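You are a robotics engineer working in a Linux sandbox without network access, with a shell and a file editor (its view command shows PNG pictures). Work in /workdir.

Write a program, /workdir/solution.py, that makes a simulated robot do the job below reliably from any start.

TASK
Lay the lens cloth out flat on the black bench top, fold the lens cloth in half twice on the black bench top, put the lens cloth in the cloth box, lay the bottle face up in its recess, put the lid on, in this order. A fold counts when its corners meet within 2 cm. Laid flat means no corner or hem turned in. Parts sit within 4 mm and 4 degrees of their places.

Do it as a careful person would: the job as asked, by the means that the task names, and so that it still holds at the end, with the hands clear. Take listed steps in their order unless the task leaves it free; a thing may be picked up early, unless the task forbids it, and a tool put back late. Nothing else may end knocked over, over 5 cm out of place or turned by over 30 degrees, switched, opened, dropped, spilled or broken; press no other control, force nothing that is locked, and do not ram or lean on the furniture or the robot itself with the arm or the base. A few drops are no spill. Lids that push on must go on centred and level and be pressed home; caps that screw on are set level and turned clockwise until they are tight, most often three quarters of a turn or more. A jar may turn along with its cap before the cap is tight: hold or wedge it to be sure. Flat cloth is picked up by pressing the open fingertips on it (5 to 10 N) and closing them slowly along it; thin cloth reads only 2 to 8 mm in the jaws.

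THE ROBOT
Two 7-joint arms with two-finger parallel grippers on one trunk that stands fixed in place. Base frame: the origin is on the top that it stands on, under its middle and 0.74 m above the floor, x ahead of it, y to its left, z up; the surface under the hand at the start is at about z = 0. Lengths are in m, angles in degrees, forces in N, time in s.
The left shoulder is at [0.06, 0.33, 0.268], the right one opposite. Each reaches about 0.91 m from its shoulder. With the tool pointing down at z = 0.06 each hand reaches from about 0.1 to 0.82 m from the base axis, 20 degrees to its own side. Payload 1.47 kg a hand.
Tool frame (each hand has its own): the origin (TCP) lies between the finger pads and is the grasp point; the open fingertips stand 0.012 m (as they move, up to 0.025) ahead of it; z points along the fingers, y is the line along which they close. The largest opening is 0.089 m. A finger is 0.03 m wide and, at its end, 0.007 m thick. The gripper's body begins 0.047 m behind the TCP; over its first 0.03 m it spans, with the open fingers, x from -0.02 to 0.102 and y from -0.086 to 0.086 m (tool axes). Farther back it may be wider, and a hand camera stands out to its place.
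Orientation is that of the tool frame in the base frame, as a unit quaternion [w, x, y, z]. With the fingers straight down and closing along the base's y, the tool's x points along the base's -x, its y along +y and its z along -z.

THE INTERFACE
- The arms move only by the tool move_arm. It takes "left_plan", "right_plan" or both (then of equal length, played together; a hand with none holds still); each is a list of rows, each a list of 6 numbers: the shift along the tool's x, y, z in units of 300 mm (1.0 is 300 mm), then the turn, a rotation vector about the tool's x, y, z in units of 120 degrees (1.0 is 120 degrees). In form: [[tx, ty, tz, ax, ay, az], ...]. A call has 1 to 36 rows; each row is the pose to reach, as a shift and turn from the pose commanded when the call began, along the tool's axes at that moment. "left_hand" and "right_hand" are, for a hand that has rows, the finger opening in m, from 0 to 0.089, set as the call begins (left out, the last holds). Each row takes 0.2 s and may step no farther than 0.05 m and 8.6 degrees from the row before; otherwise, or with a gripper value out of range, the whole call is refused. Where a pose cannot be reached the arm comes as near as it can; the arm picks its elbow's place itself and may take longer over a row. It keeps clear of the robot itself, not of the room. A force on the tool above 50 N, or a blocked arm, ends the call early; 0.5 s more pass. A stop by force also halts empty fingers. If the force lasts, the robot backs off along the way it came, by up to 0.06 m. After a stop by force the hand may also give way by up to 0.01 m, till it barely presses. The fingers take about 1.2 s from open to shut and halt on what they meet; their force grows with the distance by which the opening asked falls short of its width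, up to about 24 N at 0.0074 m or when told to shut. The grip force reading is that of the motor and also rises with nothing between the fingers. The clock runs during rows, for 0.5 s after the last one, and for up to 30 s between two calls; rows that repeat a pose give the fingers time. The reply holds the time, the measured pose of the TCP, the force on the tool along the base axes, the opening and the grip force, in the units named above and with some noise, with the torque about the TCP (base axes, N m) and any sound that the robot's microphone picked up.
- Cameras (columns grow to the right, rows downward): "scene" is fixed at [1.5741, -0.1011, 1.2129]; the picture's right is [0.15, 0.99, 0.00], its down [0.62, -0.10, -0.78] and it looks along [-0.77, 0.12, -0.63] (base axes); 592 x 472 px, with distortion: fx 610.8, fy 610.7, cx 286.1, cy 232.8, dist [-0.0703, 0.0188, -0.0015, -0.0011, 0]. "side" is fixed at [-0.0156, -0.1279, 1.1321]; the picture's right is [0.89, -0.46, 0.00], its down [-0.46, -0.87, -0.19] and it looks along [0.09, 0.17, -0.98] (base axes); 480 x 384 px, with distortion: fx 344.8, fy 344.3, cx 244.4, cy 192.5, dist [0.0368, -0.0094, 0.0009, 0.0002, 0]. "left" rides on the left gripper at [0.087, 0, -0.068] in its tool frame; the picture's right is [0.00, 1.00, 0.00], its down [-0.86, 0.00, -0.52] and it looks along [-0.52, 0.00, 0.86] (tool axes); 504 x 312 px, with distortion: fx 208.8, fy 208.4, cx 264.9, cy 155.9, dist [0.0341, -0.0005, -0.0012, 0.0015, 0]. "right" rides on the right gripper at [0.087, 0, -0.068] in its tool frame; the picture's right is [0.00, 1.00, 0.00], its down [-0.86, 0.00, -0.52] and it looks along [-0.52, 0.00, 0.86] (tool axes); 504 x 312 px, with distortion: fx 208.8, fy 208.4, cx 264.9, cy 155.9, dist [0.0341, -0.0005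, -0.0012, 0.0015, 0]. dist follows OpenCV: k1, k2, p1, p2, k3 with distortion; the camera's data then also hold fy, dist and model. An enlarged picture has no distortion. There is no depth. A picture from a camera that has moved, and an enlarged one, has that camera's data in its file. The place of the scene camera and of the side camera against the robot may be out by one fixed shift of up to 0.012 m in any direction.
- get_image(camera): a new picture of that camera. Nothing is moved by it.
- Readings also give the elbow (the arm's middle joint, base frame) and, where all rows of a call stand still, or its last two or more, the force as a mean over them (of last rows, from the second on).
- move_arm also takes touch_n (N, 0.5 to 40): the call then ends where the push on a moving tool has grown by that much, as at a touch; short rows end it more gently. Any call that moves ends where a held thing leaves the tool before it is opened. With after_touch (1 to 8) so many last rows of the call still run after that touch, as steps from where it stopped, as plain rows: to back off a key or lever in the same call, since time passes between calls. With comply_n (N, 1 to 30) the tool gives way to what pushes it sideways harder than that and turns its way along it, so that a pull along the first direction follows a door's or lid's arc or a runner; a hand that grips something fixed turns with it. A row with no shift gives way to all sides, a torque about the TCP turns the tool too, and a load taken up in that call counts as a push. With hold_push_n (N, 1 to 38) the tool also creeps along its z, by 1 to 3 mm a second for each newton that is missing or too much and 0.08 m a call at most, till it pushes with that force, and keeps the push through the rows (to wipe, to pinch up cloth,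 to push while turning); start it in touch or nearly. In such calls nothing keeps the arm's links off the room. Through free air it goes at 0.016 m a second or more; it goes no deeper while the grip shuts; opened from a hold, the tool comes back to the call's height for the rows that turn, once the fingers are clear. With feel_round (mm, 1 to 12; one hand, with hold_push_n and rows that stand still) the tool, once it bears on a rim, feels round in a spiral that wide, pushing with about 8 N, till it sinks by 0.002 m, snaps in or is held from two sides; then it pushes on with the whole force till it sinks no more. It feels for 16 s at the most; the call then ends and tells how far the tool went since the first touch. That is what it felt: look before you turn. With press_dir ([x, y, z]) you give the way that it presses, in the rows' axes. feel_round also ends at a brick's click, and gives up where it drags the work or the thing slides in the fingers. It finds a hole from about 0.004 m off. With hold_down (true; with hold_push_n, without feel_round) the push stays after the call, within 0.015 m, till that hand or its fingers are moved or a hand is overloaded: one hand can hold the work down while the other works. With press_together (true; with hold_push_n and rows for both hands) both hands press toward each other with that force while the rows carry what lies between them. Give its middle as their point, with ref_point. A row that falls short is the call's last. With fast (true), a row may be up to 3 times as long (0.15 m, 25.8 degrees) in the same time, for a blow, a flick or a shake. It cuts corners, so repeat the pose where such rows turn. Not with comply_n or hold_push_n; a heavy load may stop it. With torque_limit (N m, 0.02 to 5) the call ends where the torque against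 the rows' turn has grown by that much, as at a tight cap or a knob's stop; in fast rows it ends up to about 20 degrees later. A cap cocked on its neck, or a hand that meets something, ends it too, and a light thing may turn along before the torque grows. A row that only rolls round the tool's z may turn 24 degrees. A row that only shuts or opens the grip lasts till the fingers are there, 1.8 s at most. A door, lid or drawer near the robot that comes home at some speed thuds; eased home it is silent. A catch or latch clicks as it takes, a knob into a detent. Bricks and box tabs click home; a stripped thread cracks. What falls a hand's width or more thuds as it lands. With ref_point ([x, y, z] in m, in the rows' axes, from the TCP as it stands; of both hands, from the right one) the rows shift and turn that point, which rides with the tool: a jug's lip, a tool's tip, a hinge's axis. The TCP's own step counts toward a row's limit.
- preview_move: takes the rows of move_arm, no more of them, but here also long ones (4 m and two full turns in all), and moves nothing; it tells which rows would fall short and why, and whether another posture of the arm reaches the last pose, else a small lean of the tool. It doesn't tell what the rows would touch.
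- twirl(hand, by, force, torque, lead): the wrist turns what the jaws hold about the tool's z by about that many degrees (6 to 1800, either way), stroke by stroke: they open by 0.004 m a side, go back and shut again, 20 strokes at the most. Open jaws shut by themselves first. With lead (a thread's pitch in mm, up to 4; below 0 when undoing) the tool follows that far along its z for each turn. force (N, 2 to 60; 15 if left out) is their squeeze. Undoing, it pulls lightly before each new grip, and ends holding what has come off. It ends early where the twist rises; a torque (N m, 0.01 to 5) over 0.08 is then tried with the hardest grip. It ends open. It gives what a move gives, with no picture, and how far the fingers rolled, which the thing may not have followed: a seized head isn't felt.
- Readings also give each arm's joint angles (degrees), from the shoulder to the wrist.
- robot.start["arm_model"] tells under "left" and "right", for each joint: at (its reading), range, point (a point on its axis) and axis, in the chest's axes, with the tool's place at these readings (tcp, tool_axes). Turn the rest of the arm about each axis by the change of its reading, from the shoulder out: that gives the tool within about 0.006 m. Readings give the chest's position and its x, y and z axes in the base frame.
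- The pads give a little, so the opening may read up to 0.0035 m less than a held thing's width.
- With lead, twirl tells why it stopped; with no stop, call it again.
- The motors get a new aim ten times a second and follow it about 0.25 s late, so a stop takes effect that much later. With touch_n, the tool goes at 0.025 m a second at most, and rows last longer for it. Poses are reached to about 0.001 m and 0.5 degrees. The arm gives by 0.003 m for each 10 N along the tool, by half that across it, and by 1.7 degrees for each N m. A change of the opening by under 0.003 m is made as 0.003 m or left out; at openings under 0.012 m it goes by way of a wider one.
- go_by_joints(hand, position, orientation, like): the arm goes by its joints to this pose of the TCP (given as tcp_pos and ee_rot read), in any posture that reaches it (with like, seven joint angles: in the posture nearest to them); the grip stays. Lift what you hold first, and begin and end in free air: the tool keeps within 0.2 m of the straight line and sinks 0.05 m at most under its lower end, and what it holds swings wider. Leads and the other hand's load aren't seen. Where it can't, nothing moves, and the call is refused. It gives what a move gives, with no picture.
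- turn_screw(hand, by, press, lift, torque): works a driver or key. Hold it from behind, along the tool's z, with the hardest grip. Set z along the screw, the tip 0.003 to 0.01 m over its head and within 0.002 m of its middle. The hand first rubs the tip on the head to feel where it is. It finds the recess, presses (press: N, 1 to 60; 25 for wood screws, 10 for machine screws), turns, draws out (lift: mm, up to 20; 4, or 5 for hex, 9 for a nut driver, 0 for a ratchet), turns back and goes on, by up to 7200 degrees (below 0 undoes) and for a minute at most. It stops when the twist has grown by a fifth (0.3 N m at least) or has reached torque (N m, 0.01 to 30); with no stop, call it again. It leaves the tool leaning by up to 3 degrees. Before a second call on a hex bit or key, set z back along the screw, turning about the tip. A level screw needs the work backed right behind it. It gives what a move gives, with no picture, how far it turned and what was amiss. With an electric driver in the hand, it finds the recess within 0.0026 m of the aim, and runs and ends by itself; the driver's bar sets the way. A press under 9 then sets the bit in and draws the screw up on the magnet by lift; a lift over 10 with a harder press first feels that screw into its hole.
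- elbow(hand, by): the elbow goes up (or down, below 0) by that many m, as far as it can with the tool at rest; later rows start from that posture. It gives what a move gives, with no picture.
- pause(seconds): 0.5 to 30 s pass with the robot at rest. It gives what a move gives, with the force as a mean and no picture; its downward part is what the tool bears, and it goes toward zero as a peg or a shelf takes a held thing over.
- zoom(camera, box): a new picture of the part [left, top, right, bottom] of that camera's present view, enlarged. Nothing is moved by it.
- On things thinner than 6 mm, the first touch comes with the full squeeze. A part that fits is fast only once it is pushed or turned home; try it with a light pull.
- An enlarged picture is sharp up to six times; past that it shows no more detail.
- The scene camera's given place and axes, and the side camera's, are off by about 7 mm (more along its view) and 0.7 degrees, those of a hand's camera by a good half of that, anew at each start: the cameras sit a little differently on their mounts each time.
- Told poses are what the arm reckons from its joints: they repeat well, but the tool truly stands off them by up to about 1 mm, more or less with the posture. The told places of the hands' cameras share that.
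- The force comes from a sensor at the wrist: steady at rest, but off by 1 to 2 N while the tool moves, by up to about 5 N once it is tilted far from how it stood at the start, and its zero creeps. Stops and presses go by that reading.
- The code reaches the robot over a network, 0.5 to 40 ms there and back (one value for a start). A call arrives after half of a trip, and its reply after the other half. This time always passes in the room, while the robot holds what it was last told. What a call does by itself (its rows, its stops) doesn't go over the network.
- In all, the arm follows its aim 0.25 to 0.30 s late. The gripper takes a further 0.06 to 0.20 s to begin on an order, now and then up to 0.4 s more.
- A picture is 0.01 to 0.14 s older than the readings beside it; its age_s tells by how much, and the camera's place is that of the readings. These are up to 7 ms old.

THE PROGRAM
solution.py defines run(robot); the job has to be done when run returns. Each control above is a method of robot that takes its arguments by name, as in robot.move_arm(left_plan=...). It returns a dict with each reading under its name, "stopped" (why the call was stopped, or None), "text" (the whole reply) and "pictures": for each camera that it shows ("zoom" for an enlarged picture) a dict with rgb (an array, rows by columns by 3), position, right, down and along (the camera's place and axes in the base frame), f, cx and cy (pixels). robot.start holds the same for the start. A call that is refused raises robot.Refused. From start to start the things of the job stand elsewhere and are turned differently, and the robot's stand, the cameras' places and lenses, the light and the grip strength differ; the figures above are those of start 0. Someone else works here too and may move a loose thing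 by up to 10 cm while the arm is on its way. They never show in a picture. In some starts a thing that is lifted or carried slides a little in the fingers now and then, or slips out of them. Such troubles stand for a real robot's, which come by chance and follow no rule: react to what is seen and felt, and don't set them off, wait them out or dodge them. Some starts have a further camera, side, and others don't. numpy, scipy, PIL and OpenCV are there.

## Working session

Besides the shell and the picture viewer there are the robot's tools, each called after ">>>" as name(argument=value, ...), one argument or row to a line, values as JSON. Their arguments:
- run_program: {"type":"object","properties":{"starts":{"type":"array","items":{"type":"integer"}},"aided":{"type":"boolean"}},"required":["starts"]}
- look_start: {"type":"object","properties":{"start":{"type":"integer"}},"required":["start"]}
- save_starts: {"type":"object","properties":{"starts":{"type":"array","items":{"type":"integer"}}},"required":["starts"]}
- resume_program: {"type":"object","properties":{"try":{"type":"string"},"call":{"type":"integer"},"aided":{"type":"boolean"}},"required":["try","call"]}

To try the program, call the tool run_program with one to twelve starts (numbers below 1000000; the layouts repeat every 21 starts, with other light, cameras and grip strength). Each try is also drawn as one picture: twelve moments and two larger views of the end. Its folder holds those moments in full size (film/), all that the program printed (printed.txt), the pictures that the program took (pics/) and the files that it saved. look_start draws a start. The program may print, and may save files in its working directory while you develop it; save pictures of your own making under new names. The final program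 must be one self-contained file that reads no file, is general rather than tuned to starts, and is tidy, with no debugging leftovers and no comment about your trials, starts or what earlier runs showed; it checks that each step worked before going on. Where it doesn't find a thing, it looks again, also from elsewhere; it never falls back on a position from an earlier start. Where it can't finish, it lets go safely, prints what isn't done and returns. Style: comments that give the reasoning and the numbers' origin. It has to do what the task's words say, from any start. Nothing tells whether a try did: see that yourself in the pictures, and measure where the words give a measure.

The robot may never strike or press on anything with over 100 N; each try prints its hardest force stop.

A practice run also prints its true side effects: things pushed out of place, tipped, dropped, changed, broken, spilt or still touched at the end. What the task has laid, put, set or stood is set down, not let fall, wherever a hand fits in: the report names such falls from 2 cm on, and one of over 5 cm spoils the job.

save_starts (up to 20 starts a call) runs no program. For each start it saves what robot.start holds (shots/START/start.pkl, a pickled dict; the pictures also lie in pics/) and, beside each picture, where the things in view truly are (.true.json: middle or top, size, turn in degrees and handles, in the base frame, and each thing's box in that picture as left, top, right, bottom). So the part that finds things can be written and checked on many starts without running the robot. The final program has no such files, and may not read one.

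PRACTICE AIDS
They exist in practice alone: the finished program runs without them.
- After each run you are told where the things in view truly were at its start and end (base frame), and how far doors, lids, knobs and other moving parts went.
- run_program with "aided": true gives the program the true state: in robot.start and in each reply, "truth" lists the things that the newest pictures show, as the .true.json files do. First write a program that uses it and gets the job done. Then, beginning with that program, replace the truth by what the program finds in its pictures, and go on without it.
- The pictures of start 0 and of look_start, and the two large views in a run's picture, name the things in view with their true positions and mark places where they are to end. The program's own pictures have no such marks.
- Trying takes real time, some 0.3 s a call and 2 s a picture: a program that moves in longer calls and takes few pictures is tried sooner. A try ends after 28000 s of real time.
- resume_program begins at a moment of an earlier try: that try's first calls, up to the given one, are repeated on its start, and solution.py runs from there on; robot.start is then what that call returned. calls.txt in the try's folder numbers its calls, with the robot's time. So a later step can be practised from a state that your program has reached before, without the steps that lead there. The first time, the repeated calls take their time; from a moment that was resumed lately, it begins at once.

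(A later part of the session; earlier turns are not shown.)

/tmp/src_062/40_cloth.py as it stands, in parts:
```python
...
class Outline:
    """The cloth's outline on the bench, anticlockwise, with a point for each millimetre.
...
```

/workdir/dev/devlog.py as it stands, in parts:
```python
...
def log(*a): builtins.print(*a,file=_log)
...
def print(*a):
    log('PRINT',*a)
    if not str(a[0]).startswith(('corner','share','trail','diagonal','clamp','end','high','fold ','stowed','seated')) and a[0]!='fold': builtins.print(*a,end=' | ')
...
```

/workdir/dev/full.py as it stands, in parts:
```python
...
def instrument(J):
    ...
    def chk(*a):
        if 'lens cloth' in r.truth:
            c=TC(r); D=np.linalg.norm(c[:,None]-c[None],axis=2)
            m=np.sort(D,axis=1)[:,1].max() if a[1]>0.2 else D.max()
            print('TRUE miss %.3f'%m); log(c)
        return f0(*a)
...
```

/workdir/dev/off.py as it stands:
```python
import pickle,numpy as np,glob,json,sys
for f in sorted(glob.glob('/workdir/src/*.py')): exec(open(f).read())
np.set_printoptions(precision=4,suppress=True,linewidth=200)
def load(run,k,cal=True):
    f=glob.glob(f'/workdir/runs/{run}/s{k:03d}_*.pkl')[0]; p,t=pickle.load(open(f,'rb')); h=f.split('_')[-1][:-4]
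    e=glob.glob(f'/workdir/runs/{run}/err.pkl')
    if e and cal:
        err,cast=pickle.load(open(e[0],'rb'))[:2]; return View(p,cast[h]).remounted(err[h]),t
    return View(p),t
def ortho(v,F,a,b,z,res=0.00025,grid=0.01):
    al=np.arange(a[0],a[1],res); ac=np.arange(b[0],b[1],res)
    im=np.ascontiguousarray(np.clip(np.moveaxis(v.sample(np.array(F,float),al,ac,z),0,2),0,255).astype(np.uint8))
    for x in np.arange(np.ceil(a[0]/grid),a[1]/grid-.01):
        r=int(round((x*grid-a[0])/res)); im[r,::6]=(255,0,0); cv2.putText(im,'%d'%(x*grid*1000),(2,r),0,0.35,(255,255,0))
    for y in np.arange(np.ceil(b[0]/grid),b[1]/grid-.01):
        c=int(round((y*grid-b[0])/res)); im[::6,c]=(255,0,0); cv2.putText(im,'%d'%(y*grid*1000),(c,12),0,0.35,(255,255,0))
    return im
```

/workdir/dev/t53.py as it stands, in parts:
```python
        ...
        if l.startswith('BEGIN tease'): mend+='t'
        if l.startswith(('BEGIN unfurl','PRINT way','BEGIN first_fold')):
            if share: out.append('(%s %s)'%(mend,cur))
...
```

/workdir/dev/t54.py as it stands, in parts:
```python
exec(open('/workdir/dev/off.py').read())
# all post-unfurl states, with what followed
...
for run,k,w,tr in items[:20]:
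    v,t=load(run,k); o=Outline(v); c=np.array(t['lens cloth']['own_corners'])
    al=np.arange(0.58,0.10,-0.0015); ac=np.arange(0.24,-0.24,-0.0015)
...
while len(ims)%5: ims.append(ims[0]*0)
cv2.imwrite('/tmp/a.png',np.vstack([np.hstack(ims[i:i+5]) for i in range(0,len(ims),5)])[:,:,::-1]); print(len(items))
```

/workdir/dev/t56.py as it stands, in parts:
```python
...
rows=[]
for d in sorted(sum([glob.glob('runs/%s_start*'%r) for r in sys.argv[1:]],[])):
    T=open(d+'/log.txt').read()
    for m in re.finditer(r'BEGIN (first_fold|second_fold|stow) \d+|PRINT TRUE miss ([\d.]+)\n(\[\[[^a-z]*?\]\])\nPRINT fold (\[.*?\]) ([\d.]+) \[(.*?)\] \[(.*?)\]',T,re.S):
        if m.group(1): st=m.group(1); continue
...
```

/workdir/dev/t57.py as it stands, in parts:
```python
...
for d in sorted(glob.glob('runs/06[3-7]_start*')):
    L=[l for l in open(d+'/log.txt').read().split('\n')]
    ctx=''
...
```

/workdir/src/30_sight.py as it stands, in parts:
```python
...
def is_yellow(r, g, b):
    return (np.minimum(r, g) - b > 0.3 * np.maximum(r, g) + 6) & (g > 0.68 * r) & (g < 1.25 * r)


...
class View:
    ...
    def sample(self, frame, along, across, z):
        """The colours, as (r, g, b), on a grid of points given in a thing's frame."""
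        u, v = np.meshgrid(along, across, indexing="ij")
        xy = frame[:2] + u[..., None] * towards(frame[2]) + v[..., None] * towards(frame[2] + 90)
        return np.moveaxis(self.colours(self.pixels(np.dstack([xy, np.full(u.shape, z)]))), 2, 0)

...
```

```bash
cd /workdir && for r in 065 066 067; do echo == $r; python3 dev/t53.py $r 2>/dev/null | cut -c1-1100 | grep -v start105; done | head -28
```

```text
== 065
065_start78 U ( 0.39) S1,1 (k 0.99 dA383 dB447 FLb28/6 NLa47/1 NRb29/3) S1,0 ( 1.01 dA391 dB445 FLb28/6 NLa45/2 NRb24/2) S1,1 !the left arm cannot r ( 0.97 dA375 dB437 FLb36/3 NLa66/3 NRb38/2) S1,0 ( 1.00 dA384 dB447 FLb29/6 NLa49/3 NRb28/3) S1,1 !stopped in row 18 (ri ( 0.55) U ( 0.44) S1,0 ( 0.96 dA373 dB417 FLb43/4 NLa56/1 NRb57/4 FRa44/-9) U ( 0.39) S-1,0 ( 0.73) S1,0 ( 0.98 dA372 dB434 NLb35/1 NRa58/1 FRb47/8 FLa24/1) S-1,-1 (k 1.00 dA404 dB431 NRb27/1 FRa12/1 FLb27/6 NLa42/1) S1,1 !stopped in row 17 (ri ( 0.32) U ( 0.32)
065_start79 U ( 0.55) S1,-1 ( 0.74) S-1,0 ( 0.91 dA396 dB393 FRb55/1 FLa55/1 NLb51/1 NRa52/8) S1,0 ( 1.01 dA439 dB437 FRb14/1 FLa11/1) FOLD ( 1.01 dA439 dB437 FRb14/1 FLa11/1)
065_start80 U ( 0.65) S1,-1 (kt 0.96 dA427 dB422 NLb26/1 FRb16/4 FLa33/1) S1,0 ( 1.00 dA434 dB439 FRb18/4 FLa13/1) FOLD ( 1.00 dA434 dB439 FRb18/4 FLa13/1)
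065_start81 U ( 0.44) S1,1 (k 1.00 dA410 dB441 FLb23/1 NLa28/16 NRb17/8 FRa12/1) S1,0 !stopped in row 11 (le ( 0.44) U ( 0.71) S1,1 !the cloth has slipped ( 0.59) U ( 0.57) S-1,0 ( 0.62) S-1,0 ( 0.60) U ( 0.72) S1,1 (tt 1.00 dA409 dB441 FRb19/1 FLa24/11 NLb22/7 NRa16/1) FOLD ( 1.00 dA409 dB441 FRb19/1 FLa24/11 NLb22/7 NRa16/1)
065_start82 U ( 0.42) U ( 0.42) U ( 0.51) S1,-1 (kk 0.99 dA388 dB443 NLb26/3 FRb31/13 FLa51/1) S1,0 ( 0.98 dA348 dB438 NLb40/4 FRb53/7 FLa87/1) S-1,0 (t 1.00 dA425 dB444 NRa16/7 FRb16/6) FOLD ( 1.00 dA425 dB444 NRa16/7 FRb16/6)
065_start83 U ( 0.38) S1,0 ( 0.49) S1,0 ( 0.48) U ( 0.46) S1,1 ( 0.54) U ( 0.54) S1,0 (k 0.99 dA385 dB435 FLb34/1 NLa51/4 NRb34/12 FRa17/1) S1,1 !stopped in row 13 (ri ( 0.37) U ( 0.56) U ( 0.41) U ( 0.59) U ( 0.45) S1,0 (tk 0.95 dA394 dB437 NLb30/7 NRa43/1 FRb29/4 FLa16/2) S-1,-1 ( 0.95 dA394 dB437 NLb30/7 NRa43/1 FRb29/4 FLa16/2)
065_start84 U ( 0.47) U ( 0.60) S1,0 (k 1.00 dA429 dB444 ) FOLD ( 1.00 dA429 dB444 )
065_start85 U ( 0.41) S1,-1 ( 0.56) S1,0 !the left hand fell sh ( 0.81) U ( 0.35) S1,-1 ( 0.53) U ( 0.61) S1,0 (tkk 0.99 dA425 dB441 NRb11/11 FRa18/10 FLb14/3) FOLD ( 0.50) S1,1 ( 0.54) U !the right hand fell s ( 0.22) U ( 0.72) S1,0 (ktt 0.99 dA429 dB409 NLb32/1 FLa35/1 FRb21/2 NRa18/4)
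065_start86 U ( 0.44) S1,-1 (ktt 1.01 dA414 dB444 NLb12/4 FLa10/10 FRb20/1 NRa21/1) S1,0 !stopped in row 10 (ri ( 0.45) U ( 0.59) S1,0 !stopped in row 12 (ri ( 0.80) S-1,1 ( 0.95 dA387 dB369 FLb34/1 FRa36/20 NRb98/1 NLa96/1) S1,0 (kkktkk 0.99 dA383 dB440 FLb28/1 FRa26/12 NRb38/1 NLa40/1) S1,-1 !stopped in row 18 (ri ( 0.55) U !the right hand fell s ( 0.43) U ( 0.50) S-1,0 ( 0.53) U ( 0.69) S1,-1 ( 0.69)
065_start87 U ( 0.47) S1,1 ( 0.58) S1,0 ( 0.58) U !stopped in row 15 (ri ( 0.56) U ( 0.60) S-1,0 ( 0.70) S1,0 !stopped in row 10 (ri ( 0.43) U ( 0.49) S-1,-1 (k 1.01 dA423 dB434 FLa13/1 NLb24/24 NRa21/1) S1,1 !stopped in row 18 (ri ( 0.47) U ( 0.38) S1,1 (kkk 0.99 dA426 dB427 NRb20/20 NLa22/1 FLb18/1 FRa16/12) S1,0 ( 0.99 dA426 dB427 NRb20/20 NLa22/1 FLb18/1 FRa16/12)
065_start88 U ( 0.55) S1,-1 !stopped in row 21 (le ( 0.63) U ( 0.63) U ( 0.53) S1,-1 (kt 1.01 dA432 dB444 FRb12/1) FOLD ( 1.01 dA432 dB444 FRb12/1)
065_start89 U ( 0.45) S1,0 ( 0.91 dA375 dB370 NRb104/1 NLa74/12 FLb42/1 FRa71/15) S1,-1 (ktkk 1.01 dA412 dB441 FRb20/6 NRa29/1 NLb18/1) S-1,-1 (kt 1.00 dA436 dB436 NRb13/4 NLa13/9) S1,0 ( 0.99 dA371 dB438 FLb43/9 FRa66/2 NRb33/1) S-1,0 (t 1.01 dA429 dB443 FLb16/9 NLa12/12) FOLD ( 0.26) U ( 0.39) U ( 0.45) U ( 0.39) U ( 0.39)
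== 066
066_start100 U ( 0.29) U ( 0.48) U ( 0.38) S1,-1 ( 1.00 dA430 dB444 FLa7/10) FOLD ( 1.00 dA430 dB444 FLa7/10)
066_start101 U ( 0.46) S1,-1 (tk 1.00 dA430 dB440 FRb13/1) FOLD ( 1.00 dA430 dB440 FRb13/1)
066_start90 U ( 0.33) U ( 0.43) S1,-1 ( 1.00 dA432 dB439 FRb16/1) S1,0 ( 1.01 dA436 dB443 ) FOLD ( 1.01 dA436 dB443 )
066_start91 U ( 0.67) S1,1 ( 1.00 dA437 dB447 ) FOLD ( 1.00 dA437 dB447 )
066_start92 U ( 0.42) S1,-1 ( 0.99 dA437 dB441 FRb12/9) FOLD ( 0.99 dA437 dB441 FRb12/9)
066_start93 U ( 0.48) S1,-1 ( 0.52) U ( 0.27) U ( 0.47) S1,-1 (t 1.01 dA424 dB442 NLb12/6 FRb14/1 NRa20/12) FOLD ( 0.51) S-1,-1 !stopped in row 12 (le ( 0.26) U ( 0.41) S-1,1 ( 1.01 dA434 dB442 FRb12/8) FOLD ( 0.51) S1,-1 !the arms would meet ( 0.51)
066_start94 U ( 0.49) U ( 0.30) U ( 0.38) U ( 0.36) U ( 0.41) U ( 0.34) U ( 0.43) S1,1 ( 0.88 dA378 dB363 NRb93/4 FRa78/1 FLb61/15 NLa76/12) U ( 0.88 dA378 dB363 NRb93/4 FRa78/1 FLb61/15 NLa76/12)
066_start95 U ( 0.64) S1,0 !stopped in row 6 (lef ( 0.42) U ( 0.40) U ( 0.44) U ( 0.45) S1,-1 ( 0.79) S-1,-1 (tkkk 1.00 dA423 dB434 FRb16/7 NRa23/5 NLb17/2) S1,-1 !the arms would meet (kktt 1.01 dA436 dB438 ) FOLD ( 1.01 dA436 dB438 )
066_start96 U ( 0.40) S1,0 ( 0.30) U ( 0.65) S1,0 (t 1.00 dA434 dB443 ) FOLD ( 1.00 dA434 dB443 )
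066_start97 U ( 0.35) U ( 0.43) S1,0 ( 0.81) S1,-1 ( 0.99 dA372 dB441 NLb33/1 NRa67/1 FRb40/5) S-1,-1 !stopped in row 3 (lef ( 0.37) U ( 0.54) S1,-1 !stopped in row 2 (lef ( 0.46) U ( 0.56) S-1,0 ( 0.56) U ( 0.36) U ( 0.36)
066_start98 U ( 0.45) S1,0 ( 0.92 dA394 dB430 FLb10/12 NLa23/1 NRb55/22 FRa42/1) S1,1 ( 0.99 dA430 dB442 NLb12/8 NRa14/8) FOLD ( 0.51) S1,-1 ( 0.45) U ( 0.65) S1,-1 ( 0.98 dA376 dB431 NLb27/2 NRa62/1 FRb53/15 FLa18/7) S-1,-1 !stopped in row 12 (le ( 0.33) U ( 0.45) U ( 0.41) S1,-1 ( 0.41)
066_start99 U ( 0.49) S-1,-1 (kk 0.99 dA418 dB442 NRb20/1 NLa24/2) S1,1 ( 1.02 dA433 dB445 ) FOLD ( 1.02 dA433 dB445 )
== 067
067_start102 U ( 0.51) S1,0 (t 0.99 dA424 dB450 FRb17/1) FOLD ( 0.99 dA424 dB450 FRb17/1)
```

```bash
cd /workdir && cat > dev/t58.py <<'E'
# pictures after the first fold, contrast stretched
exec(open('/workdir/dev/off.py').read())
import re
items=[]
for run in sorted(sum([glob.glob('runs/%s_start*'%a) for a in sys.argv[1:]],[])):
    L=open(run+'/log.txt').read().split('\n'); st=None;k=None
    for l in L:
        if l.startswith('BEGIN first_fold'): st=1
        if l.startswith('STATE'): k=int(l.split()[1])
        if l.startswith('PRINT TRUE miss') and st: items.append((run[5:],k,l.split()[-1])); st=None
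pickle.dump(items,open('/tmp/f1.pkl','wb'))
ims=[]
for run,k,m in items[:24]:
    v,t=load(run,k); o=Outline(v); c=np.array(t['lens cloth']['own_corners'])
    al=np.arange(0.53,0.16,-0.001); ac=np.arange(0.10,-0.10,-0.001)
    im=np.ascontiguousarray(np.clip(np.moveaxis(v.sample(np.array([0,o.middle[1],0.]),al,ac,0.002),0,2),0,255).astype(np.uint8))
    g=im.astype(float); y=is_yellow(*np.moveaxis(g,2,0)); md=np.median(g[y],axis=0); im[y]=np.clip(md*0.8+(g[y]-md)*4,0,255)
    for x in c: cv2.circle(im,(int((0.10-x[1]+o.middle[1])*1000),int((0.53-x[0])*1000)),2,(255,0,0),-1)
    cv2.putText(im,run[9:]+' '+m,(2,12),0,0.45,(255,0,0)); ims.append(im)
while len(ims)%8: ims.append(ims[0]*0)
cv2.imwrite('/tmp/a.png',np.vstack([np.hstack(ims[i:i+8]) for i in range(0,len(ims),8)])[:,:,::-1]); print(len(items))
E
python3 dev/t58.py 066 067
```

```text
21
```

View /tmp/a.png

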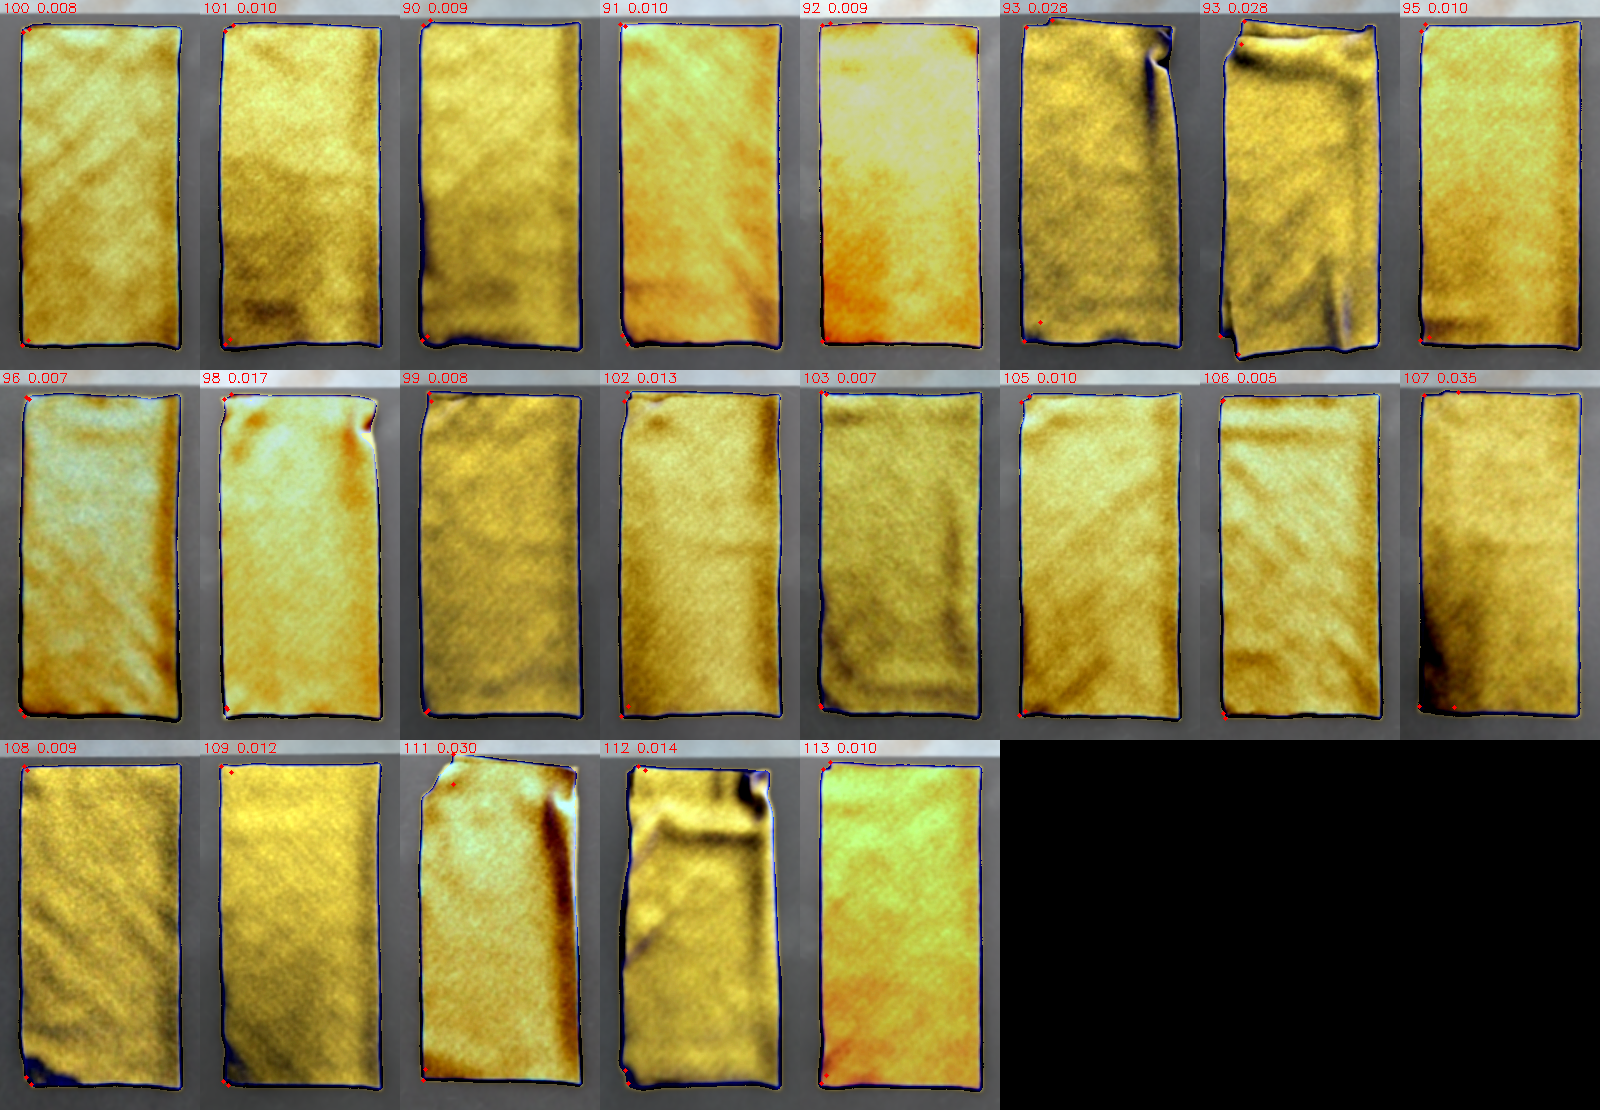

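```bash
cd /workdir && for r in 067_start111 067_start112 066_start98 067_start106; do echo == $r; n=$(grep -n "BEGIN first_fold" runs/$r/log.txt | head -1 | cut -d: -f1); awk -v n=$n 'NR>n && NR<n+62' runs/$r/log.txt | cut -c1-170 | grep -v "go_by\|!!" | awk '/hand.: 0.0[,}]/{p=1} p' | head -27; done
```

```text
== 067_start111
[#333 562s real 1359] move_arm {'left_plan': 1, 'right_plan': 1, 'hold_push_n': 8, 'left_hand': 0.0, 'right_hand': 0.0}
     left [ 0.464 -0.009  0.027 -2.979 -0.332  0.467] F [-1.2, -1.7, 8.4] w 0.0026 3.9 j [38, 27, 1, 115, 0, 35, 37]
     right [ 0.19   0.01   0.026 -2.979  0.097 -0.69 ] F [0.5, 0.3, 6.2] w 0.0026 9.2 j [56, 5, 12, 151, -1, 22, 73]
[#334 563s real 1362] move_arm {'left_plan': 1, 'right_plan': 1, 'left_hand': 0.009, 'right_hand': 0.009}
     left [ 0.463 -0.009  0.027 -3.093 -0.331  0.467] F [-0.5, -0.5, 0.7] w 0.0083 0.1 j [38, 27, 1, 115, 0, 35, 37]
     right [ 0.189  0.01   0.027 -2.979  0.097 -0.69 ] F [-0.2, 0.7, 1.0] w 0.0092 0.0 j [56, 4, 12, 151, -1, 23, 73]
[#335 568s real 1378] move_arm {'left_plan': 1, 'right_plan': 1, 'left_hand': 0.0, 'right_hand': 0.0}
     left [ 0.464 -0.009  0.027 -3.093 -0.331  0.467] F [-0.6, -0.9, 1.4] w 0.002 11.8 j [38, 27, 1, 115, 0, 35, 37]
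     right [ 0.19   0.01   0.026 -2.979  0.097 -0.69 ] F [-0.5, 0.6, 0.7] w 0.0026 8.7 j [56, 5, 12, 151, -1, 22, 73]
[#336 569s real 1380] move_arm {'left_plan': 1, 'right_plan': 1}
     left [ 0.462 -0.005  0.044 -3.093  0.124  0.34 ] F [-1.1, -0.3, -0.9] w 0.002 11.1 j [38, 25, 1, 115, 0, 38, 37]
     right [ 0.188  0.009  0.046 -2.979  0.22  -0.349] F [-0.4, 0.3, -0.4] w 0.0026 8.6 j [56, 0, 13, 151, 0, 27, 71]
[#337 572s real 1386] move_arm {'left_plan': 8, 'right_plan': 8}
     left [ 0.463 -0.006  0.198 -3.093  0.124  0.34 ] F [-1.1, -0.7, -0.3] w 0.002 11.2 j [37, 11, 2, 107, 0, 60, 36]
     right [ 0.188  0.009  0.197 -2.979  0.22  -0.349] F [-0.1, 0.6, -0.4] w 0.0026 8.7 j [55, -19, 12, 141, 5, 57, 67]
[#338 574s real 1391] move_arm {'left_plan': 7, 'right_plan': 7}
     left [ 0.483  0.069  0.187  0.344 -0.114 -0.115] F [-0.8, -0.6, -0.4] w 0.002 11.6 j [32, 7, 0, 115, 0, 57, 32]
     right [ 0.208  0.069  0.187 -0.115 -0.    -0.   ] F [-0.3, 0.2, -0.1] w 0.0026 8.3 j [54, -5, 14, 130, 1, 55, 68]
[#339 577s real 1399] move_arm {'left_plan': 12, 'right_plan': 12}
     left [ 0.483 -0.124  0.034 -0.115 -0.229 -0.114] F [-1.1, -0.3, 0.1] w 0.002 11.3 j [44, 42, 2, 89, -2, 48, 48]
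     right [ 0.208 -0.124  0.034 -0.229 -0.    -0.115] F [0.2, 0.5, 0.1] w 0.0026 8.7 j [51, -16, 3, 172, 2, 23, 52]
[#340 578s real 1402] move_arm {'left_plan': 1, 'right_plan': 1, 'left_hand': 0.014, 'right_hand': 0.014}
     left [ 0.482 -0.124  0.034 -0.115 -0.229 -0.114] F [-0.5, -0.8, 0.0] w 0.0139 0.0 j [44, 42, 2, 89, -2, 48, 48]
     right [ 0.208 -0.124  0.034  0.115 -0.    -0.   ] F [-0.2, 0.3, 0.1] w 0.0135 0.0 j [51, -16, 3, 172, 2, 23, 52]
[#341 580s real 1405] move_arm {'left_plan': 7, 'right_plan': 7}
     left [ 0.483 -0.134  0.14  -0.115  0.229  0.229] F [-0.5, -0.9, -0.4] w 0.0139 0.0 j [44, 35, 3, 82, -2, 62, 48]
     right [ 0.209 -0.134  0.14   0.115  3.665  5.394] F [0.2, 0.6, 0.0] w 0.0135 0.2 j [49, -34, 3, 161, 1, 59, 51]
== 067_start112
[#756 1353s real 2339] move_arm {'left_plan': 1, 'right_plan': 1, 'hold_push_n': 8, 'left_hand': 0.0, 'right_hand': 0.0}
     left [ 0.486 -0.122  0.027 -0.115  0.115  0.344] F [-0.9, 1.5, 7.7] w 0.002 28.1 j [47, 43, 0, 89, 1, 47, 45]
     right [ 0.211 -0.119  0.027  0.    -0.115  0.344] F [-4.1, -5.4, 23.0] w 0.0026 3.9 j [46, -12, 10, 171, 5, 21, 51]
[#757 1355s real 2344] move_arm {'right_plan': 1, 'right_hand': 0.009}
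     right [ 0.211 -0.12   0.027 -0.115 -0.114  0.573] F [0.3, -1.3, 1.4] w 0.0096 0.0 j [45, -12, 10, 171, 5, 21, 51]
[#758 1361s real 2358] move_arm {'right_plan': 1, 'right_hand': 0.0}
     right [ 0.212 -0.119  0.027 -0.115 -0.114  0.458] F [-0.2, -0.8, 0.0] w 0.0026 8.6 j [45, -12, 10, 171, 5, 21, 51]
[#759 1362s real 2361] move_arm {'left_plan': 1, 'right_plan': 1}
     left [ 0.484 -0.12   0.043 -0.115  0.344  0.114] F [-0.4, 0.1, -0.6] w 0.002 27.7 j [47, 41, 0, 89, 1, 49, 45]
     right [ 0.21  -0.121  0.047 -0.115 -0.114  0.458] F [-0.4, -1.1, -0.3] w 0.0026 8.7 j [46, -18, 10, 171, 6, 27, 50]
[#760 1364s real 2372] move_arm {'left_plan': 8, 'right_plan': 8}
     left [ 0.484 -0.121  0.198 -0.115  0.344  0.114] F [-0.2, 0.3, -1.4] w 0.002 28.2 j [47, 30, 0, 79, 0, 69, 46]
     right [ 0.21  -0.121  0.198 -0.     4.127  6.42 ] F [0.2, -0.9, 0.5] w 0.0026 8.4 j [45, -35, 8, 151, 4, 71, 50]
[#761 1366s real 2386] move_arm {'left_plan': 11, 'right_plan': 11}
     left [ 0.483  0.027  0.188 -0.115 -0.115 -0.114] F [-0.8, 0.0, -0.8] w 0.002 27.7 j [39, 11, -3, 109, 0, 59, 35]
     right [ 0.209  0.027  0.187 -0.229  0.343 -0.23 ] F [-0.5, -1.0, -0.3] w 0.0026 8.3 j [46, -13, 19, 137, 6, 55, 62]
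[#762 1370s real 2403] move_arm {'left_plan': 12, 'right_plan': 12}
     left [ 0.483 -0.165  0.035 -0.115 -0.115 -0.229] F [-1.4, 0.6, 1.5] w 0.002 28.2 j [49, 48, 0, 78, 0, 53, 49]
     right [ 0.208 -0.166  0.035 -0.229 -0.    -0.   ] F [-0.4, -0.9, 0.2] w 0.0026 8.6 j [43, -24, 7, 178, 6, 26, 44]
[#763 1371s real 2406] move_arm {'left_plan': 1, 'right_plan': 1, 'left_hand': 0.014, 'right_hand': 0.014}
     left [ 0.483 -0.165  0.034 -0.115 -0.115 -0.229] F [-0.4, -0.1, -0.2] w 0.0139 0.0 j [49, 48, 0, 78, 0, 53, 49]
     right [ 0.208 -0.165  0.035  0.    -0.115  0.115] F [-0.6, -0.9, -0.1] w 0.0135 0.1 j [43, -24, 7, 178, 6, 26, 44]
[#764 1374s real 2410] move_arm {'left_plan': 7, 'right_plan': 7}
     left [ 0.483 -0.174  0.139  0.458  0.113  0.344] F [-0.2, 0.4, -0.6] w 0.0139 0.1 j [49, 42, 0, 70, 0, 66, 50]
     right [ 0.209 -0.175  0.14  -0.    11.616 12.422] F [0.2, -1.0, 1.2] w 0.0135 0.1 j [39, -30, 6, 158, 2, 69, 43]
     left [ 0.419  0.45   0.26  -0.115 -0.115  0.   ] F [-0.2, 0.1, -0.7] w 0.0139 0.0 j [-16, -18, -1, 130, 0, 68, -18]
     right [  0.345  -0.101   0.336  -0.115 -11.934  -0.103] F [-1.1, -0.9, -0.5] w 0.0135 0.1 j [32, -30, 8, 129, -3, 70, 41]
== 066_start98
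[#227 400s real 1149] move_arm {'left_plan': 1, 'right_plan': 1, 'hold_push_n': 8, 'left_hand': 0.0, 'right_hand': 0.0}
     left [ 0.481  0.011  0.025  2.864 -0.238  0.338] F [-1.7, -0.3, 7.9] w 0.002 4.8 j [35, 28, 1, 115, 0, 35, 40]
     right [ 0.206  0.001  0.026  2.979 -0.115 -0.003] F [1.1, -1.2, 6.2] w 0.0028 11.3 j [58, 4, 7, 151, -1, 23, 64]
[#228 402s real 1154] move_arm {'left_plan': 1, 'right_plan': 1, 'left_hand': 0.009, 'right_hand': 0.009}
     left [ 0.481  0.011  0.026  2.864 -0.24   0.452] F [-0.3, -0.1, 1.2] w 0.0096 0.1 j [35, 28, 1, 115, 0, 36, 40]
     right [ 0.205  0.001  0.027  2.864 -0.003  0.115] F [1.0, -0.9, 3.1] w 0.0092 0.1 j [58, 4, 7, 151, -1, 23, 64]
[#229 407s real 1168] move_arm {'left_plan': 1, 'right_plan': 1, 'left_hand': 0.0, 'right_hand': 0.0}
     left [ 0.481  0.011  0.026  2.864 -0.355  0.449] F [-0.2, 0.2, 1.8] w 0.002 8.9 j [35, 28, 1, 115, 0, 35, 40]
     right [ 0.205  0.001  0.026  2.864 -0.003  0.115] F [0.3, -0.6, 2.6] w 0.0028 10.3 j [58, 4, 7, 151, -1, 23, 64]
[#230 408s real 1171] move_arm {'left_plan': 1, 'right_plan': 1}
     left [ 0.479  0.014  0.044  2.75  -0.008  0.344] F [-0.4, -0.3, -0.1] w 0.002 8.8 j [35, 25, 1, 115, 0, 38, 40]
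     right [ 0.203 -0.001  0.046  2.979 -0.117  0.112] F [0.4, -0.3, 0.1] w 0.0028 10.2 j [58, 0, 8, 151, 0, 27, 63]
[#231 410s real 1178] move_arm {'left_plan': 8, 'right_plan': 8}
     left [ 0.48   0.013  0.199  2.75  -0.008  0.344] F [-0.3, 0.0, -0.4] w 0.002 8.7 j [35, 12, 2, 107, 0, 60, 40]
     right [ 0.204 -0.001  0.197  2.864 -0.115 -0.003] F [0.2, -0.5, 0.3] w 0.0028 10.7 j [57, -19, 8, 141, 3, 57, 60]
[#232 412s real 1183] move_arm {'left_plan': 7, 'right_plan': 7}
     left [ 0.483  0.069  0.187  0.229  0.115 -0.114] F [-0.4, -0.4, -0.2] w 0.002 8.5 j [31, 7, 0, 114, 0, 57, 31]
     right [ 0.207  0.069  0.187  0.344  0.115 -0.229] F [0.4, -0.4, 0.4] w 0.0028 10.6 j [57, -5, 12, 130, 1, 55, 68]
[#233 415s real 1192] move_arm {'left_plan': 12, 'right_plan': 12}
     left [ 0.483 -0.124  0.033 -0.344 -0.229  0.115] F [-0.5, -0.5, 0.0] w 0.002 8.5 j [44, 42, 3, 89, -3, 48, 48]
     right [ 0.207 -0.125  0.035 -0.344  0.115  0.229] F [0.4, -0.3, 0.6] w 0.0028 10.9 j [53, -16, 1, 172, 0, 24, 54]
[#234 417s real 1196] move_arm {'left_plan': 1, 'right_plan': 1, 'left_hand': 0.014, 'right_hand': 0.014}
     left [ 0.484 -0.124  0.034 -0.344 -0.229  0.115] F [-0.1, -0.3, 0.1] w 0.014 0.1 j [44, 42, 3, 89, -3, 48, 48]
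     right [ 0.207 -0.124  0.035 -0.344  0.115  0.229] F [0.1, -0.4, 0.3] w 0.0136 0.1 j [53, -16, 1, 172, 0, 24, 54]
[#235 419s real 1199] move_arm {'left_plan': 7, 'right_plan': 7}
     left [ 0.483 -0.134  0.14   0.115  0.229 -0.229] F [-0.1, -0.1, -0.2] w 0.014 0.0 j [44, 35, 4, 81, -2, 63, 49]
     right [ 0.208 -0.134  0.141  0.115  3.894  5.28 ] F [0.1, -0.4, 0.3] w 0.0136 0.1 j [51, -34, 1, 161, 0, 59, 52]
== 067_start106
[#373 607s real 1382] move_arm {'left_plan': 1, 'right_plan': 1, 'hold_push_n': 8, 'left_hand': 0.0, 'right_hand': 0.0}
     left [ 0.483 -0.003  0.028 -1.146 -0.456  0.234] F [-1.2, -0.1, 8.3] w 0.0027 9.3 j [37, 29, 1, 112, 0, 37, 37]
     right [ 0.209  0.006  0.026 -0.917 -0.229  0.002] F [0.4, -2.1, 8.5] w 0.0043 2.9 j [58, 5, 7, 150, -2, 23, 68]
[#374 609s real 1388] move_arm {'left_plan': 1, 'right_plan': 1, 'left_hand': 0.009, 'right_hand': 0.009}
     left [ 0.483 -0.003  0.028 -1.146 -0.456  0.234] F [-0.6, 0.0, 1.9] w 0.0092 0.1 j [37, 29, 1, 112, -1, 37, 37]
     right [ 0.208  0.006  0.027 -0.917 -0.114  0.116] F [0.3, -0.2, 1.8] w 0.0073 0.3 j [58, 5, 7, 150, -2, 24, 68]
[#375 614s real 1401] move_arm {'left_plan': 1, 'right_plan': 1, 'left_hand': 0.0, 'right_hand': 0.0}
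     left [ 0.483 -0.003  0.028 -1.146 -0.456  0.234] F [-0.7, -0.1, 2.7] w 0.0027 8.1 j [37, 29, 1, 112, -1, 37, 37]
     right [ 0.208  0.006  0.027 -0.917 -0.114  0.116] F [0.2, -0.5, -0.1] w 0.0024 16.3 j [58, 5, 7, 150, -2, 24, 68]
[#376 615s real 1403] move_arm {'left_plan': 1, 'right_plan': 1}
     left [ 0.481 -0.001  0.045 -1.146  0.003  0.344] F [-0.8, -0.2, 0.6] w 0.0027 8.0 j [36, 27, 1, 113, 0, 39, 37]
     right [ 0.208  0.004  0.046 -0.917 -0.114  0.116] F [0.6, -0.4, -0.4] w 0.0024 16.3 j [58, 1, 8, 150, 0, 28, 67]
[#377 617s real 1409] move_arm {'left_plan': 8, 'right_plan': 8}
     left [ 0.482 -0.002  0.198 -1.146  0.003  0.344] F [-0.5, -0.1, 0.0] w 0.0027 8.7 j [36, 14, 2, 104, 0, 61, 37]
     right [ 0.208  0.004  0.197 -0.917 -0.114  0.116] F [0.8, -0.4, -0.5] w 0.0024 15.7 j [57, -18, 8, 140, 3, 57, 64]
[#378 619s real 1413] move_arm {'left_plan': 7, 'right_plan': 7}
     left [ 0.483  0.069  0.188  0.344  0.115 -0.229] F [-0.7, -0.1, 0.2] w 0.0027 8.2 j [32, 7, 0, 114, 0, 58, 32]
     right [ 0.208  0.069  0.188  0.    -0.    -0.344] F [0.3, -0.6, -0.2] w 0.0024 16.3 j [57, -6, 11, 130, 1, 55, 68]
[#379 622s real 1422] move_arm {'left_plan': 12, 'right_plan': 12}
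     left [ 0.481 -0.124  0.033 -0.344 -0.115  0.   ] F [-0.8, 0.5, 0.5] w 0.0027 8.3 j [44, 42, 3, 89, -3, 48, 48]
     right [ 0.209 -0.125  0.035  0.    -0.     0.229] F [0.3, -0.3, -0.2] w 0.0024 16.0 j [53, -16, 1, 172, 0, 24, 54]
[#380 624s real 1425] move_arm {'left_plan': 1, 'right_plan': 1, 'left_hand': 0.014, 'right_hand': 0.014}
     left [ 0.481 -0.124  0.034 -0.344 -0.229  0.115] F [-0.6, 0.1, 0.6] w 0.0135 0.0 j [44, 42, 3, 89, -3, 48, 48]
     right [ 0.209 -0.125  0.035  0.    -0.     0.229] F [0.3, -0.3, 0.0] w 0.0135 0.1 j [53, -16, 1, 172, 0, 23, 54]
[#381 626s real 1428] move_arm {'left_plan': 7, 'right_plan': 7}
     left [ 0.483 -0.134  0.141  0.229 -0.115 -0.   ] F [-0.7, 0.0, 0.3] w 0.0135 0.1 j [44, 35, 3, 82, -2, 62, 49]
     right [ 0.209 -0.135  0.14  -0.115  3.79   5.043] F [0.2, -0.5, -0.3] w 0.0135 0.0 j [51, -34, 0, 161, 0, 59, 52]
```

```bash
cd /workdir && cat > dev/t59.py <<'E'
import re,glob,numpy as np,ast
for d in sorted(glob.glob('runs/06[0-7]_start*')):
    L=open(d+'/log.txt').read().split('\n'); last=None
    for i,l in enumerate(L):
        m=re.match(r'   cloth (\[\[.*\]\])',l)
        if m: last=np.array(ast.literal_eval(m.group(1)))*1000
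        if l.startswith('BEGIN first_fold'):
            W={};P={};miss=fold=None
            for x in L[i:i+90]:
                m=re.match(r'     (left|right) \[(.*?)\].* w (\S+) (\S+)',x)
                if m:
                    q=np.array(m.group(2).split(),float)
                    if 0.19<q[2]<0.2 and m.group(1) not in W: W[m.group(1)]=(float(m.group(3))*1000,float(m.group(4))); P[m.group(1)]=q
                if x.startswith('PRINT TRUE miss') and not miss: miss=x.split()[-1]
                if x.startswith('PRINT fold ') and not fold: fold=x[x.index(']')+1:]
            if len(W)==2:
                s=np.sort(last[:,0]); print(d[5:],'L %.1f/%2.0f R %.1f/%2.0f'%(*W['left'],*W['right']),'inset F %2.0f N %2.0f'%(s[2:].mean()-P['left'][0]*1000,P['right'][0]*1000-s[:2].mean()),miss,fold)
E
python3 dev/t59.py
```

```text
060_start43 L 2.4/28 R 2.8/ 9 inset F 21 N 13 0.007  0.0033 [0. 0. 4. 5.] [10.  4.  1.  4.]
060_start44 L 2.4/27 R 2.4/16 inset F 20 N 18 0.004  0.007 [ 4.  5. 11.  1.] [6. 1. 7. 4.]
060_start45 L 2.4/18 R 2.4/18 inset F 17 N 13 0.030  0.006 [1. 7. 1. 1.] [3. 2. 8. 2.]
060_start47 L 2.3/28 R 2.7/12 inset F 16 N 16 0.013  0.0072 [10.  1.  0.  0.] [9. 3. 6. 4.]
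060_start48 L 2.3/28 R 2.3/28 inset F 18 N 16 0.017  0.0043 [6. 0. 3. 4.] [9. 4. 5. 2.]
060_start49 L 2.9/12 R 2.9/10 inset F 18 N 10 0.009  0.0046 [6. 5. 1. 1.] [7. 3. 4. 3.]
060_start50 L 2.4/28 R 2.7/ 9 inset F 12 N 16 0.021  0.0044 [7. 7. 0. 1.] [ 7.  3.  7. -0.]
060_start51 L 2.3/28 R 2.3/19 inset F 16 N 14 0.027  0.0036 [2. 1. 1. 1.] [4. 2. 4. 1.]
060_start52 L 2.3/28 R 2.9/ 9 inset F 22 N 14 0.021  0.0037 [0. 1. 3. 3.] [8. 2. 4. 6.]
060_start52 L 2.3/17 R 2.9/10 inset F 16 N  6 0.016  0.0065 [1. 1. 9. 7.] [3. 4. 8. 3.]
060_start53 L 2.9/13 R 2.9/ 9 inset F 20 N 16 0.009  0.0037 [0. 1. 1. 4.] [6. 3. 7. 1.]
062_start54 L 2.4/13 R 2.9/ 9 inset F 19 N 14 0.022  0.0082 [11.  2.  1.  0.] [ 3.  1. 11.  2.]
062_start55 L 2.8/ 9 R 2.8/10 inset F 20 N 13 0.009  0.0056 [8. 3. 1. 0.] [5. 3. 8. 1.]
062_start57 L 2.3/28 R 2.3/28 inset F 20 N 18 0.007  0.0057 [9. 3. 1. 1.] [6. 2. 8. 1.]
062_start58 L 2.8/ 9 R 2.8/ 9 inset F 17 N 16 0.010  0.0062 [0. 1. 9. 5.] [7. 3. 7. 5.]
062_start60 L 2.9/10 R 2.9/ 9 inset F 18 N 15 0.013  0.0041 [0. 0. 2. 6.] [7. 1. 8. 1.]
062_start60 L 2.3/28 R 2.9/11 inset F 22 N 12 0.012  0.0055 [1. 8. 0. 0.] [6. 2. 7. 3.]
062_start61 L 2.7/10 R 2.5/15 inset F 18 N 16 0.021  0.0075 [ 1.  0. 11.  2.] [ 4.  3. 10.  3.]
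062_start62 L 2.9/11 R 2.9/10 inset F 20 N 16 0.017  0.0068 [10.  1.  0.  0.] [8. 1. 5. 3.]
062_start63 L 2.4/25 R 2.8/ 9 inset F 18 N 14 0.009  0.004 [6. 1. 1. 1.] [6. 3. 9. 2.]
062_start64 L 2.2/17 R 2.2/16 inset F 20 N 16 0.010  0.0056 [8. 1. 1. 1.] [6. 2. 9. 4.]
062_start65 L 2.9/10 R 2.9/ 9 inset F 23 N 15 0.015  0.0037 [5. 3. 0. 0.] [5. 3. 8. 3.]
063_start66 L 2.3/23 R 2.3/23 inset F 20 N 14 0.025  0.0063 [1. 0. 4. 9.] [ 7.  2.  2. -1.]
063_start67 L 2.4/12 R 2.4/28 inset F 20 N 10 0.020  0.0071 [ 3.  3.  0. 10.] [ 3.  2.  6. -3.]
063_start67 L 2.9/12 R 2.4/18 inset F 18 N 14 0.007  0.0045 [8. 4. 1. 1.] [5. 2. 7. 2.]
063_start68 L 2.8/12 R 2.3/18 inset F 20 N 16 0.012  0.0041 [0. 0. 7. 1.] [9. 1. 6. 3.]
063_start69 L 2.8/ 8 R 2.4/28 inset F 16 N 19 0.009  0.0054 [7. 2. 1. 1.] [8. 3. 9. 3.]
063_start70 L 2.9/10 R 2.4/20 inset F 19 N 16 0.009  0.0037 [0. 1. 3. 5.] [8. 1. 5. 2.]
063_start71 L 2.9/ 8 R 2.4/28 inset F 20 N 19 0.016  0.004 [3. 6. 1. 2.] [8. 2. 5. 1.]
063_start72 L 2.4/28 R 2.4/28 inset F 19 N 18 0.008  0.0055 [8. 2. 1. 1.] [3. 2. 8. 4.]
063_start73 L 2.7/10 R 2.4/28 inset F 21 N 12 0.009  0.0065 [ 0.  1. 10.  4.] [9. 4. 8. 2.]
063_start73 L 2.7/10 R 2.7/12 inset F 23 N 13 0.011  0.0055 [0. 0. 6. 9.] [4. 4. 5. 2.]
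063_start75 L 2.3/28 R 2.9/11 inset F 16 N 12 0.034  0.0127 [ 2.  1. 15.  1.] [ 4.  7.  7. -2.]
063_start75 L 2.3/18 R 2.9/10 inset F 20 N 14 0.016  0.0085 [ 0.  2. 13.  3.] [6. 2. 9. 1.]
063_start76 L 2.2/20 R 2.2/21 inset F 22 N 16 0.015  0.0045 [6. 7. 0. 0.] [9. 4. 7. 4.]
065_start79 L 2.3/10 R 2.9/ 9 inset F 16 N 20 0.005  0.0063 [1. 9. 5. 2.] [ 8. -0.  4.  5.]
065_start80 L 2.7/12 R 2.7/ 7 inset F 18 N 16 0.008  0.006 [9. 3. 1. 1.] [5. 4. 8. 1.]
065_start81 L 2.7/ 8 R 2.7/ 8 inset F 13 N 15 0.024  0.0052 [0. 1. 6. 3.] [5. 2. 8. 3.]
065_start82 L 2.9/ 9 R 2.4/25 inset F 20 N 12 0.027  0.004 [0. 0. 7. 3.] [7. 3. 7. 2.]
065_start84 L 2.9/ 9 R 2.9/12 inset F 20 N 16 0.011  0.0043 [0. 0. 3. 6.] [ 5.  2.  7. -0.]
065_start85 L 2.4/15 R 2.4/28 inset F 14 N 14 0.025  0.0088 [ 0. 14.  4.  8.] [ 7. -5.  5.  3.]
065_start88 L 2.8/ 8 R 2.8/ 9 inset F 22 N 16 0.007  0.0054 [7. 4. 1. 0.] [7. 4. 4. 3.]
065_start89 L 2.7/ 9 R 2.7/10 inset F 18 N 17 0.026  0.0036 [0. 0. 2. 5.] [9. 2. 3. 2.]
066_start100 L 2.9/10 R 2.6/28 inset F 16 N 20 0.008  0.0041 [0. 1. 6. 4.] [4. 1. 8. 2.]
066_start101 L 2.8/13 R 2.8/13 inset F 17 N 18 0.010  0.0058 [9. 2. 0. 1.] [12.  3.  1.  2.]
066_start90 L 2.7/ 9 R 2.3/19 inset F 22 N 12 0.009  0.0042 [7. 3. 1. 0.] [6. 3. 9. 3.]
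066_start91 L 2.3/28 R 2.7/12 inset F 23 N 16 0.010  0.0057 [4. 8. 0. 1.] [7. 2. 4. 2.]
066_start92 L 2.1/16 R 2.5/28 inset F 22 N 16 0.009  0.0031 [5. 2. 1. 4.] [6. 2. 6. 2.]
066_start93 L 2.0/16 R 2.3/18 inset F 17 N 12 0.028  0.0067 [6. 3. 2. 2.] [ 6.  5.  5. -6.]
066_start93 L 2.0/13 R 7.2/23 inset F 16 N 22 0.028  0.0138 [ 3.  4. 16. 16.] [-0. -4. 23.  2.]
066_start95 L 2.4/13 R 2.4/28 inset F 19 N 12 0.010  0.0033 [1. 0. 6. 3.] [9. 3. 4. 2.]
066_start96 L 2.4/28 R 2.9/11 inset F 18 N 18 0.007  0.0043 [1. 1. 6. 5.] [ 7. -0.  6.  1.]
066_start98 L 2.0/ 9 R 2.8/11 inset F 18 N 16 0.017  0.0175 [7. 2. 1. 4.] [ 7.  2.  6. -0.]
066_start99 L 2.9/12 R 2.9/10 inset F 18 N 18 0.008  0.008 [9. 5. 0. 1.] [10.  3.  4.  2.]
067_start102 L 2.5/25 R 2.5/26 inset F 20 N 15 0.013  0.0077 [10.  4.  1.  1.] [12.  3.  4.  1.]
067_start103 L 2.7/12 R 2.3/19 inset F 22 N 16 0.007  0.003 [1. 0. 0. 5.] [7. 3. 4. 2.]
067_start105 L 2.3/27 R 2.3/28 inset F 21 N 19 0.010  0.0057 [0. 1. 8. 0.] [8. 3. 6. 1.]
067_start106 L 2.7/ 9 R 2.4/16 inset F 18 N 20 0.005  0.0032 [4. 4. 0. 0.] [6. 1. 6. 2.]
067_start107 L 2.4/19 R 2.4/28 inset F 22 N 14 0.035  0.0038 [1. 0. 6. 2.] [7. 2. 7. 1.]
067_start108 L 2.9/11 R 2.9/10 inset F 20 N 16 0.009  0.0051 [4. 8. 0. 1.] [3. 2. 7. 3.]
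067_start109 L 2.4/28 R 2.4/28 inset F 19 N 18 0.012  0.0034 [2. 5. 0. 1.] [ 5. -0.  8.  2.]
067_start111 L 2.0/11 R 2.6/ 9 inset F 20 N 17 0.030  0.0162 [23.  3.  1.  4.] [ 3.  2.  3. -1.]
067_start112 L 2.0/28 R 2.6/ 8 inset F 24 N 14 0.014  0.0069 [5. 9. 2. 3.] [  6.   6.  -2. -14.]
067_start113 L 2.9/ 6 R 2.9/ 9 inset F 21 N 13 0.010  0.0054 [1. 0. 8. 1.] [6. 2. 9. 4.]
```

```bash
cd /workdir && cat > dev/t60.py <<'E'
exec(open('/workdir/dev/off.py').read())
import re
ims=[]
for run,nth in (('066_start93',0),('066_start93',1),('066_start98',0),('067_start111',0),('067_start112',0)):
    L=open('runs/'+run+'/log.txt').read().split('\n'); st=None;k=None;P=[]
    for l in L:
        if l.startswith('BEGIN first_fold'): st=k
        if l.startswith('STATE'): k=int(l.split()[1])
        if l.startswith('PRINT TRUE miss') and st: P.append((st,k)); st=None
    col=[]
    for j,k in enumerate(P[nth]):
        v,t=load(run,k); o=Outline(v); c=np.array(t['lens cloth']['own_corners'])
        w=0.17 if j==0 else 0.1; res=w/160
        al=np.arange(0.53,0.53-320*res+1e-6,-res)[:320]; ac=np.arange(w,-w,-res)[:320]
        im=np.ascontiguousarray(np.clip(np.moveaxis(v.sample(np.array([0,o.middle[1],0.]),al,ac,0.002),0,2),0,255).astype(np.uint8))
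        g=im.astype(float); y=is_yellow(*np.moveaxis(g,2,0)); md=np.median(g[y],axis=0); im[y]=np.clip(md*0.8+(g[y]-md)*2.5,0,255)
        for x in c: cv2.circle(im,(int((w-x[1]+o.middle[1])/res),int((0.53-x[0])/res)),2,(255,0,0),-1)
        cv2.putText(im,run[9:],(2,12),0,0.45,(255,0,0)); col.append(cv2.resize(im,(320,320)))
    ims.append(np.vstack(col))
cv2.imwrite('/tmp/a.png',np.hstack(ims)[:,:,::-1])
E
python3 dev/t60.py
```

```text
(no output)
```

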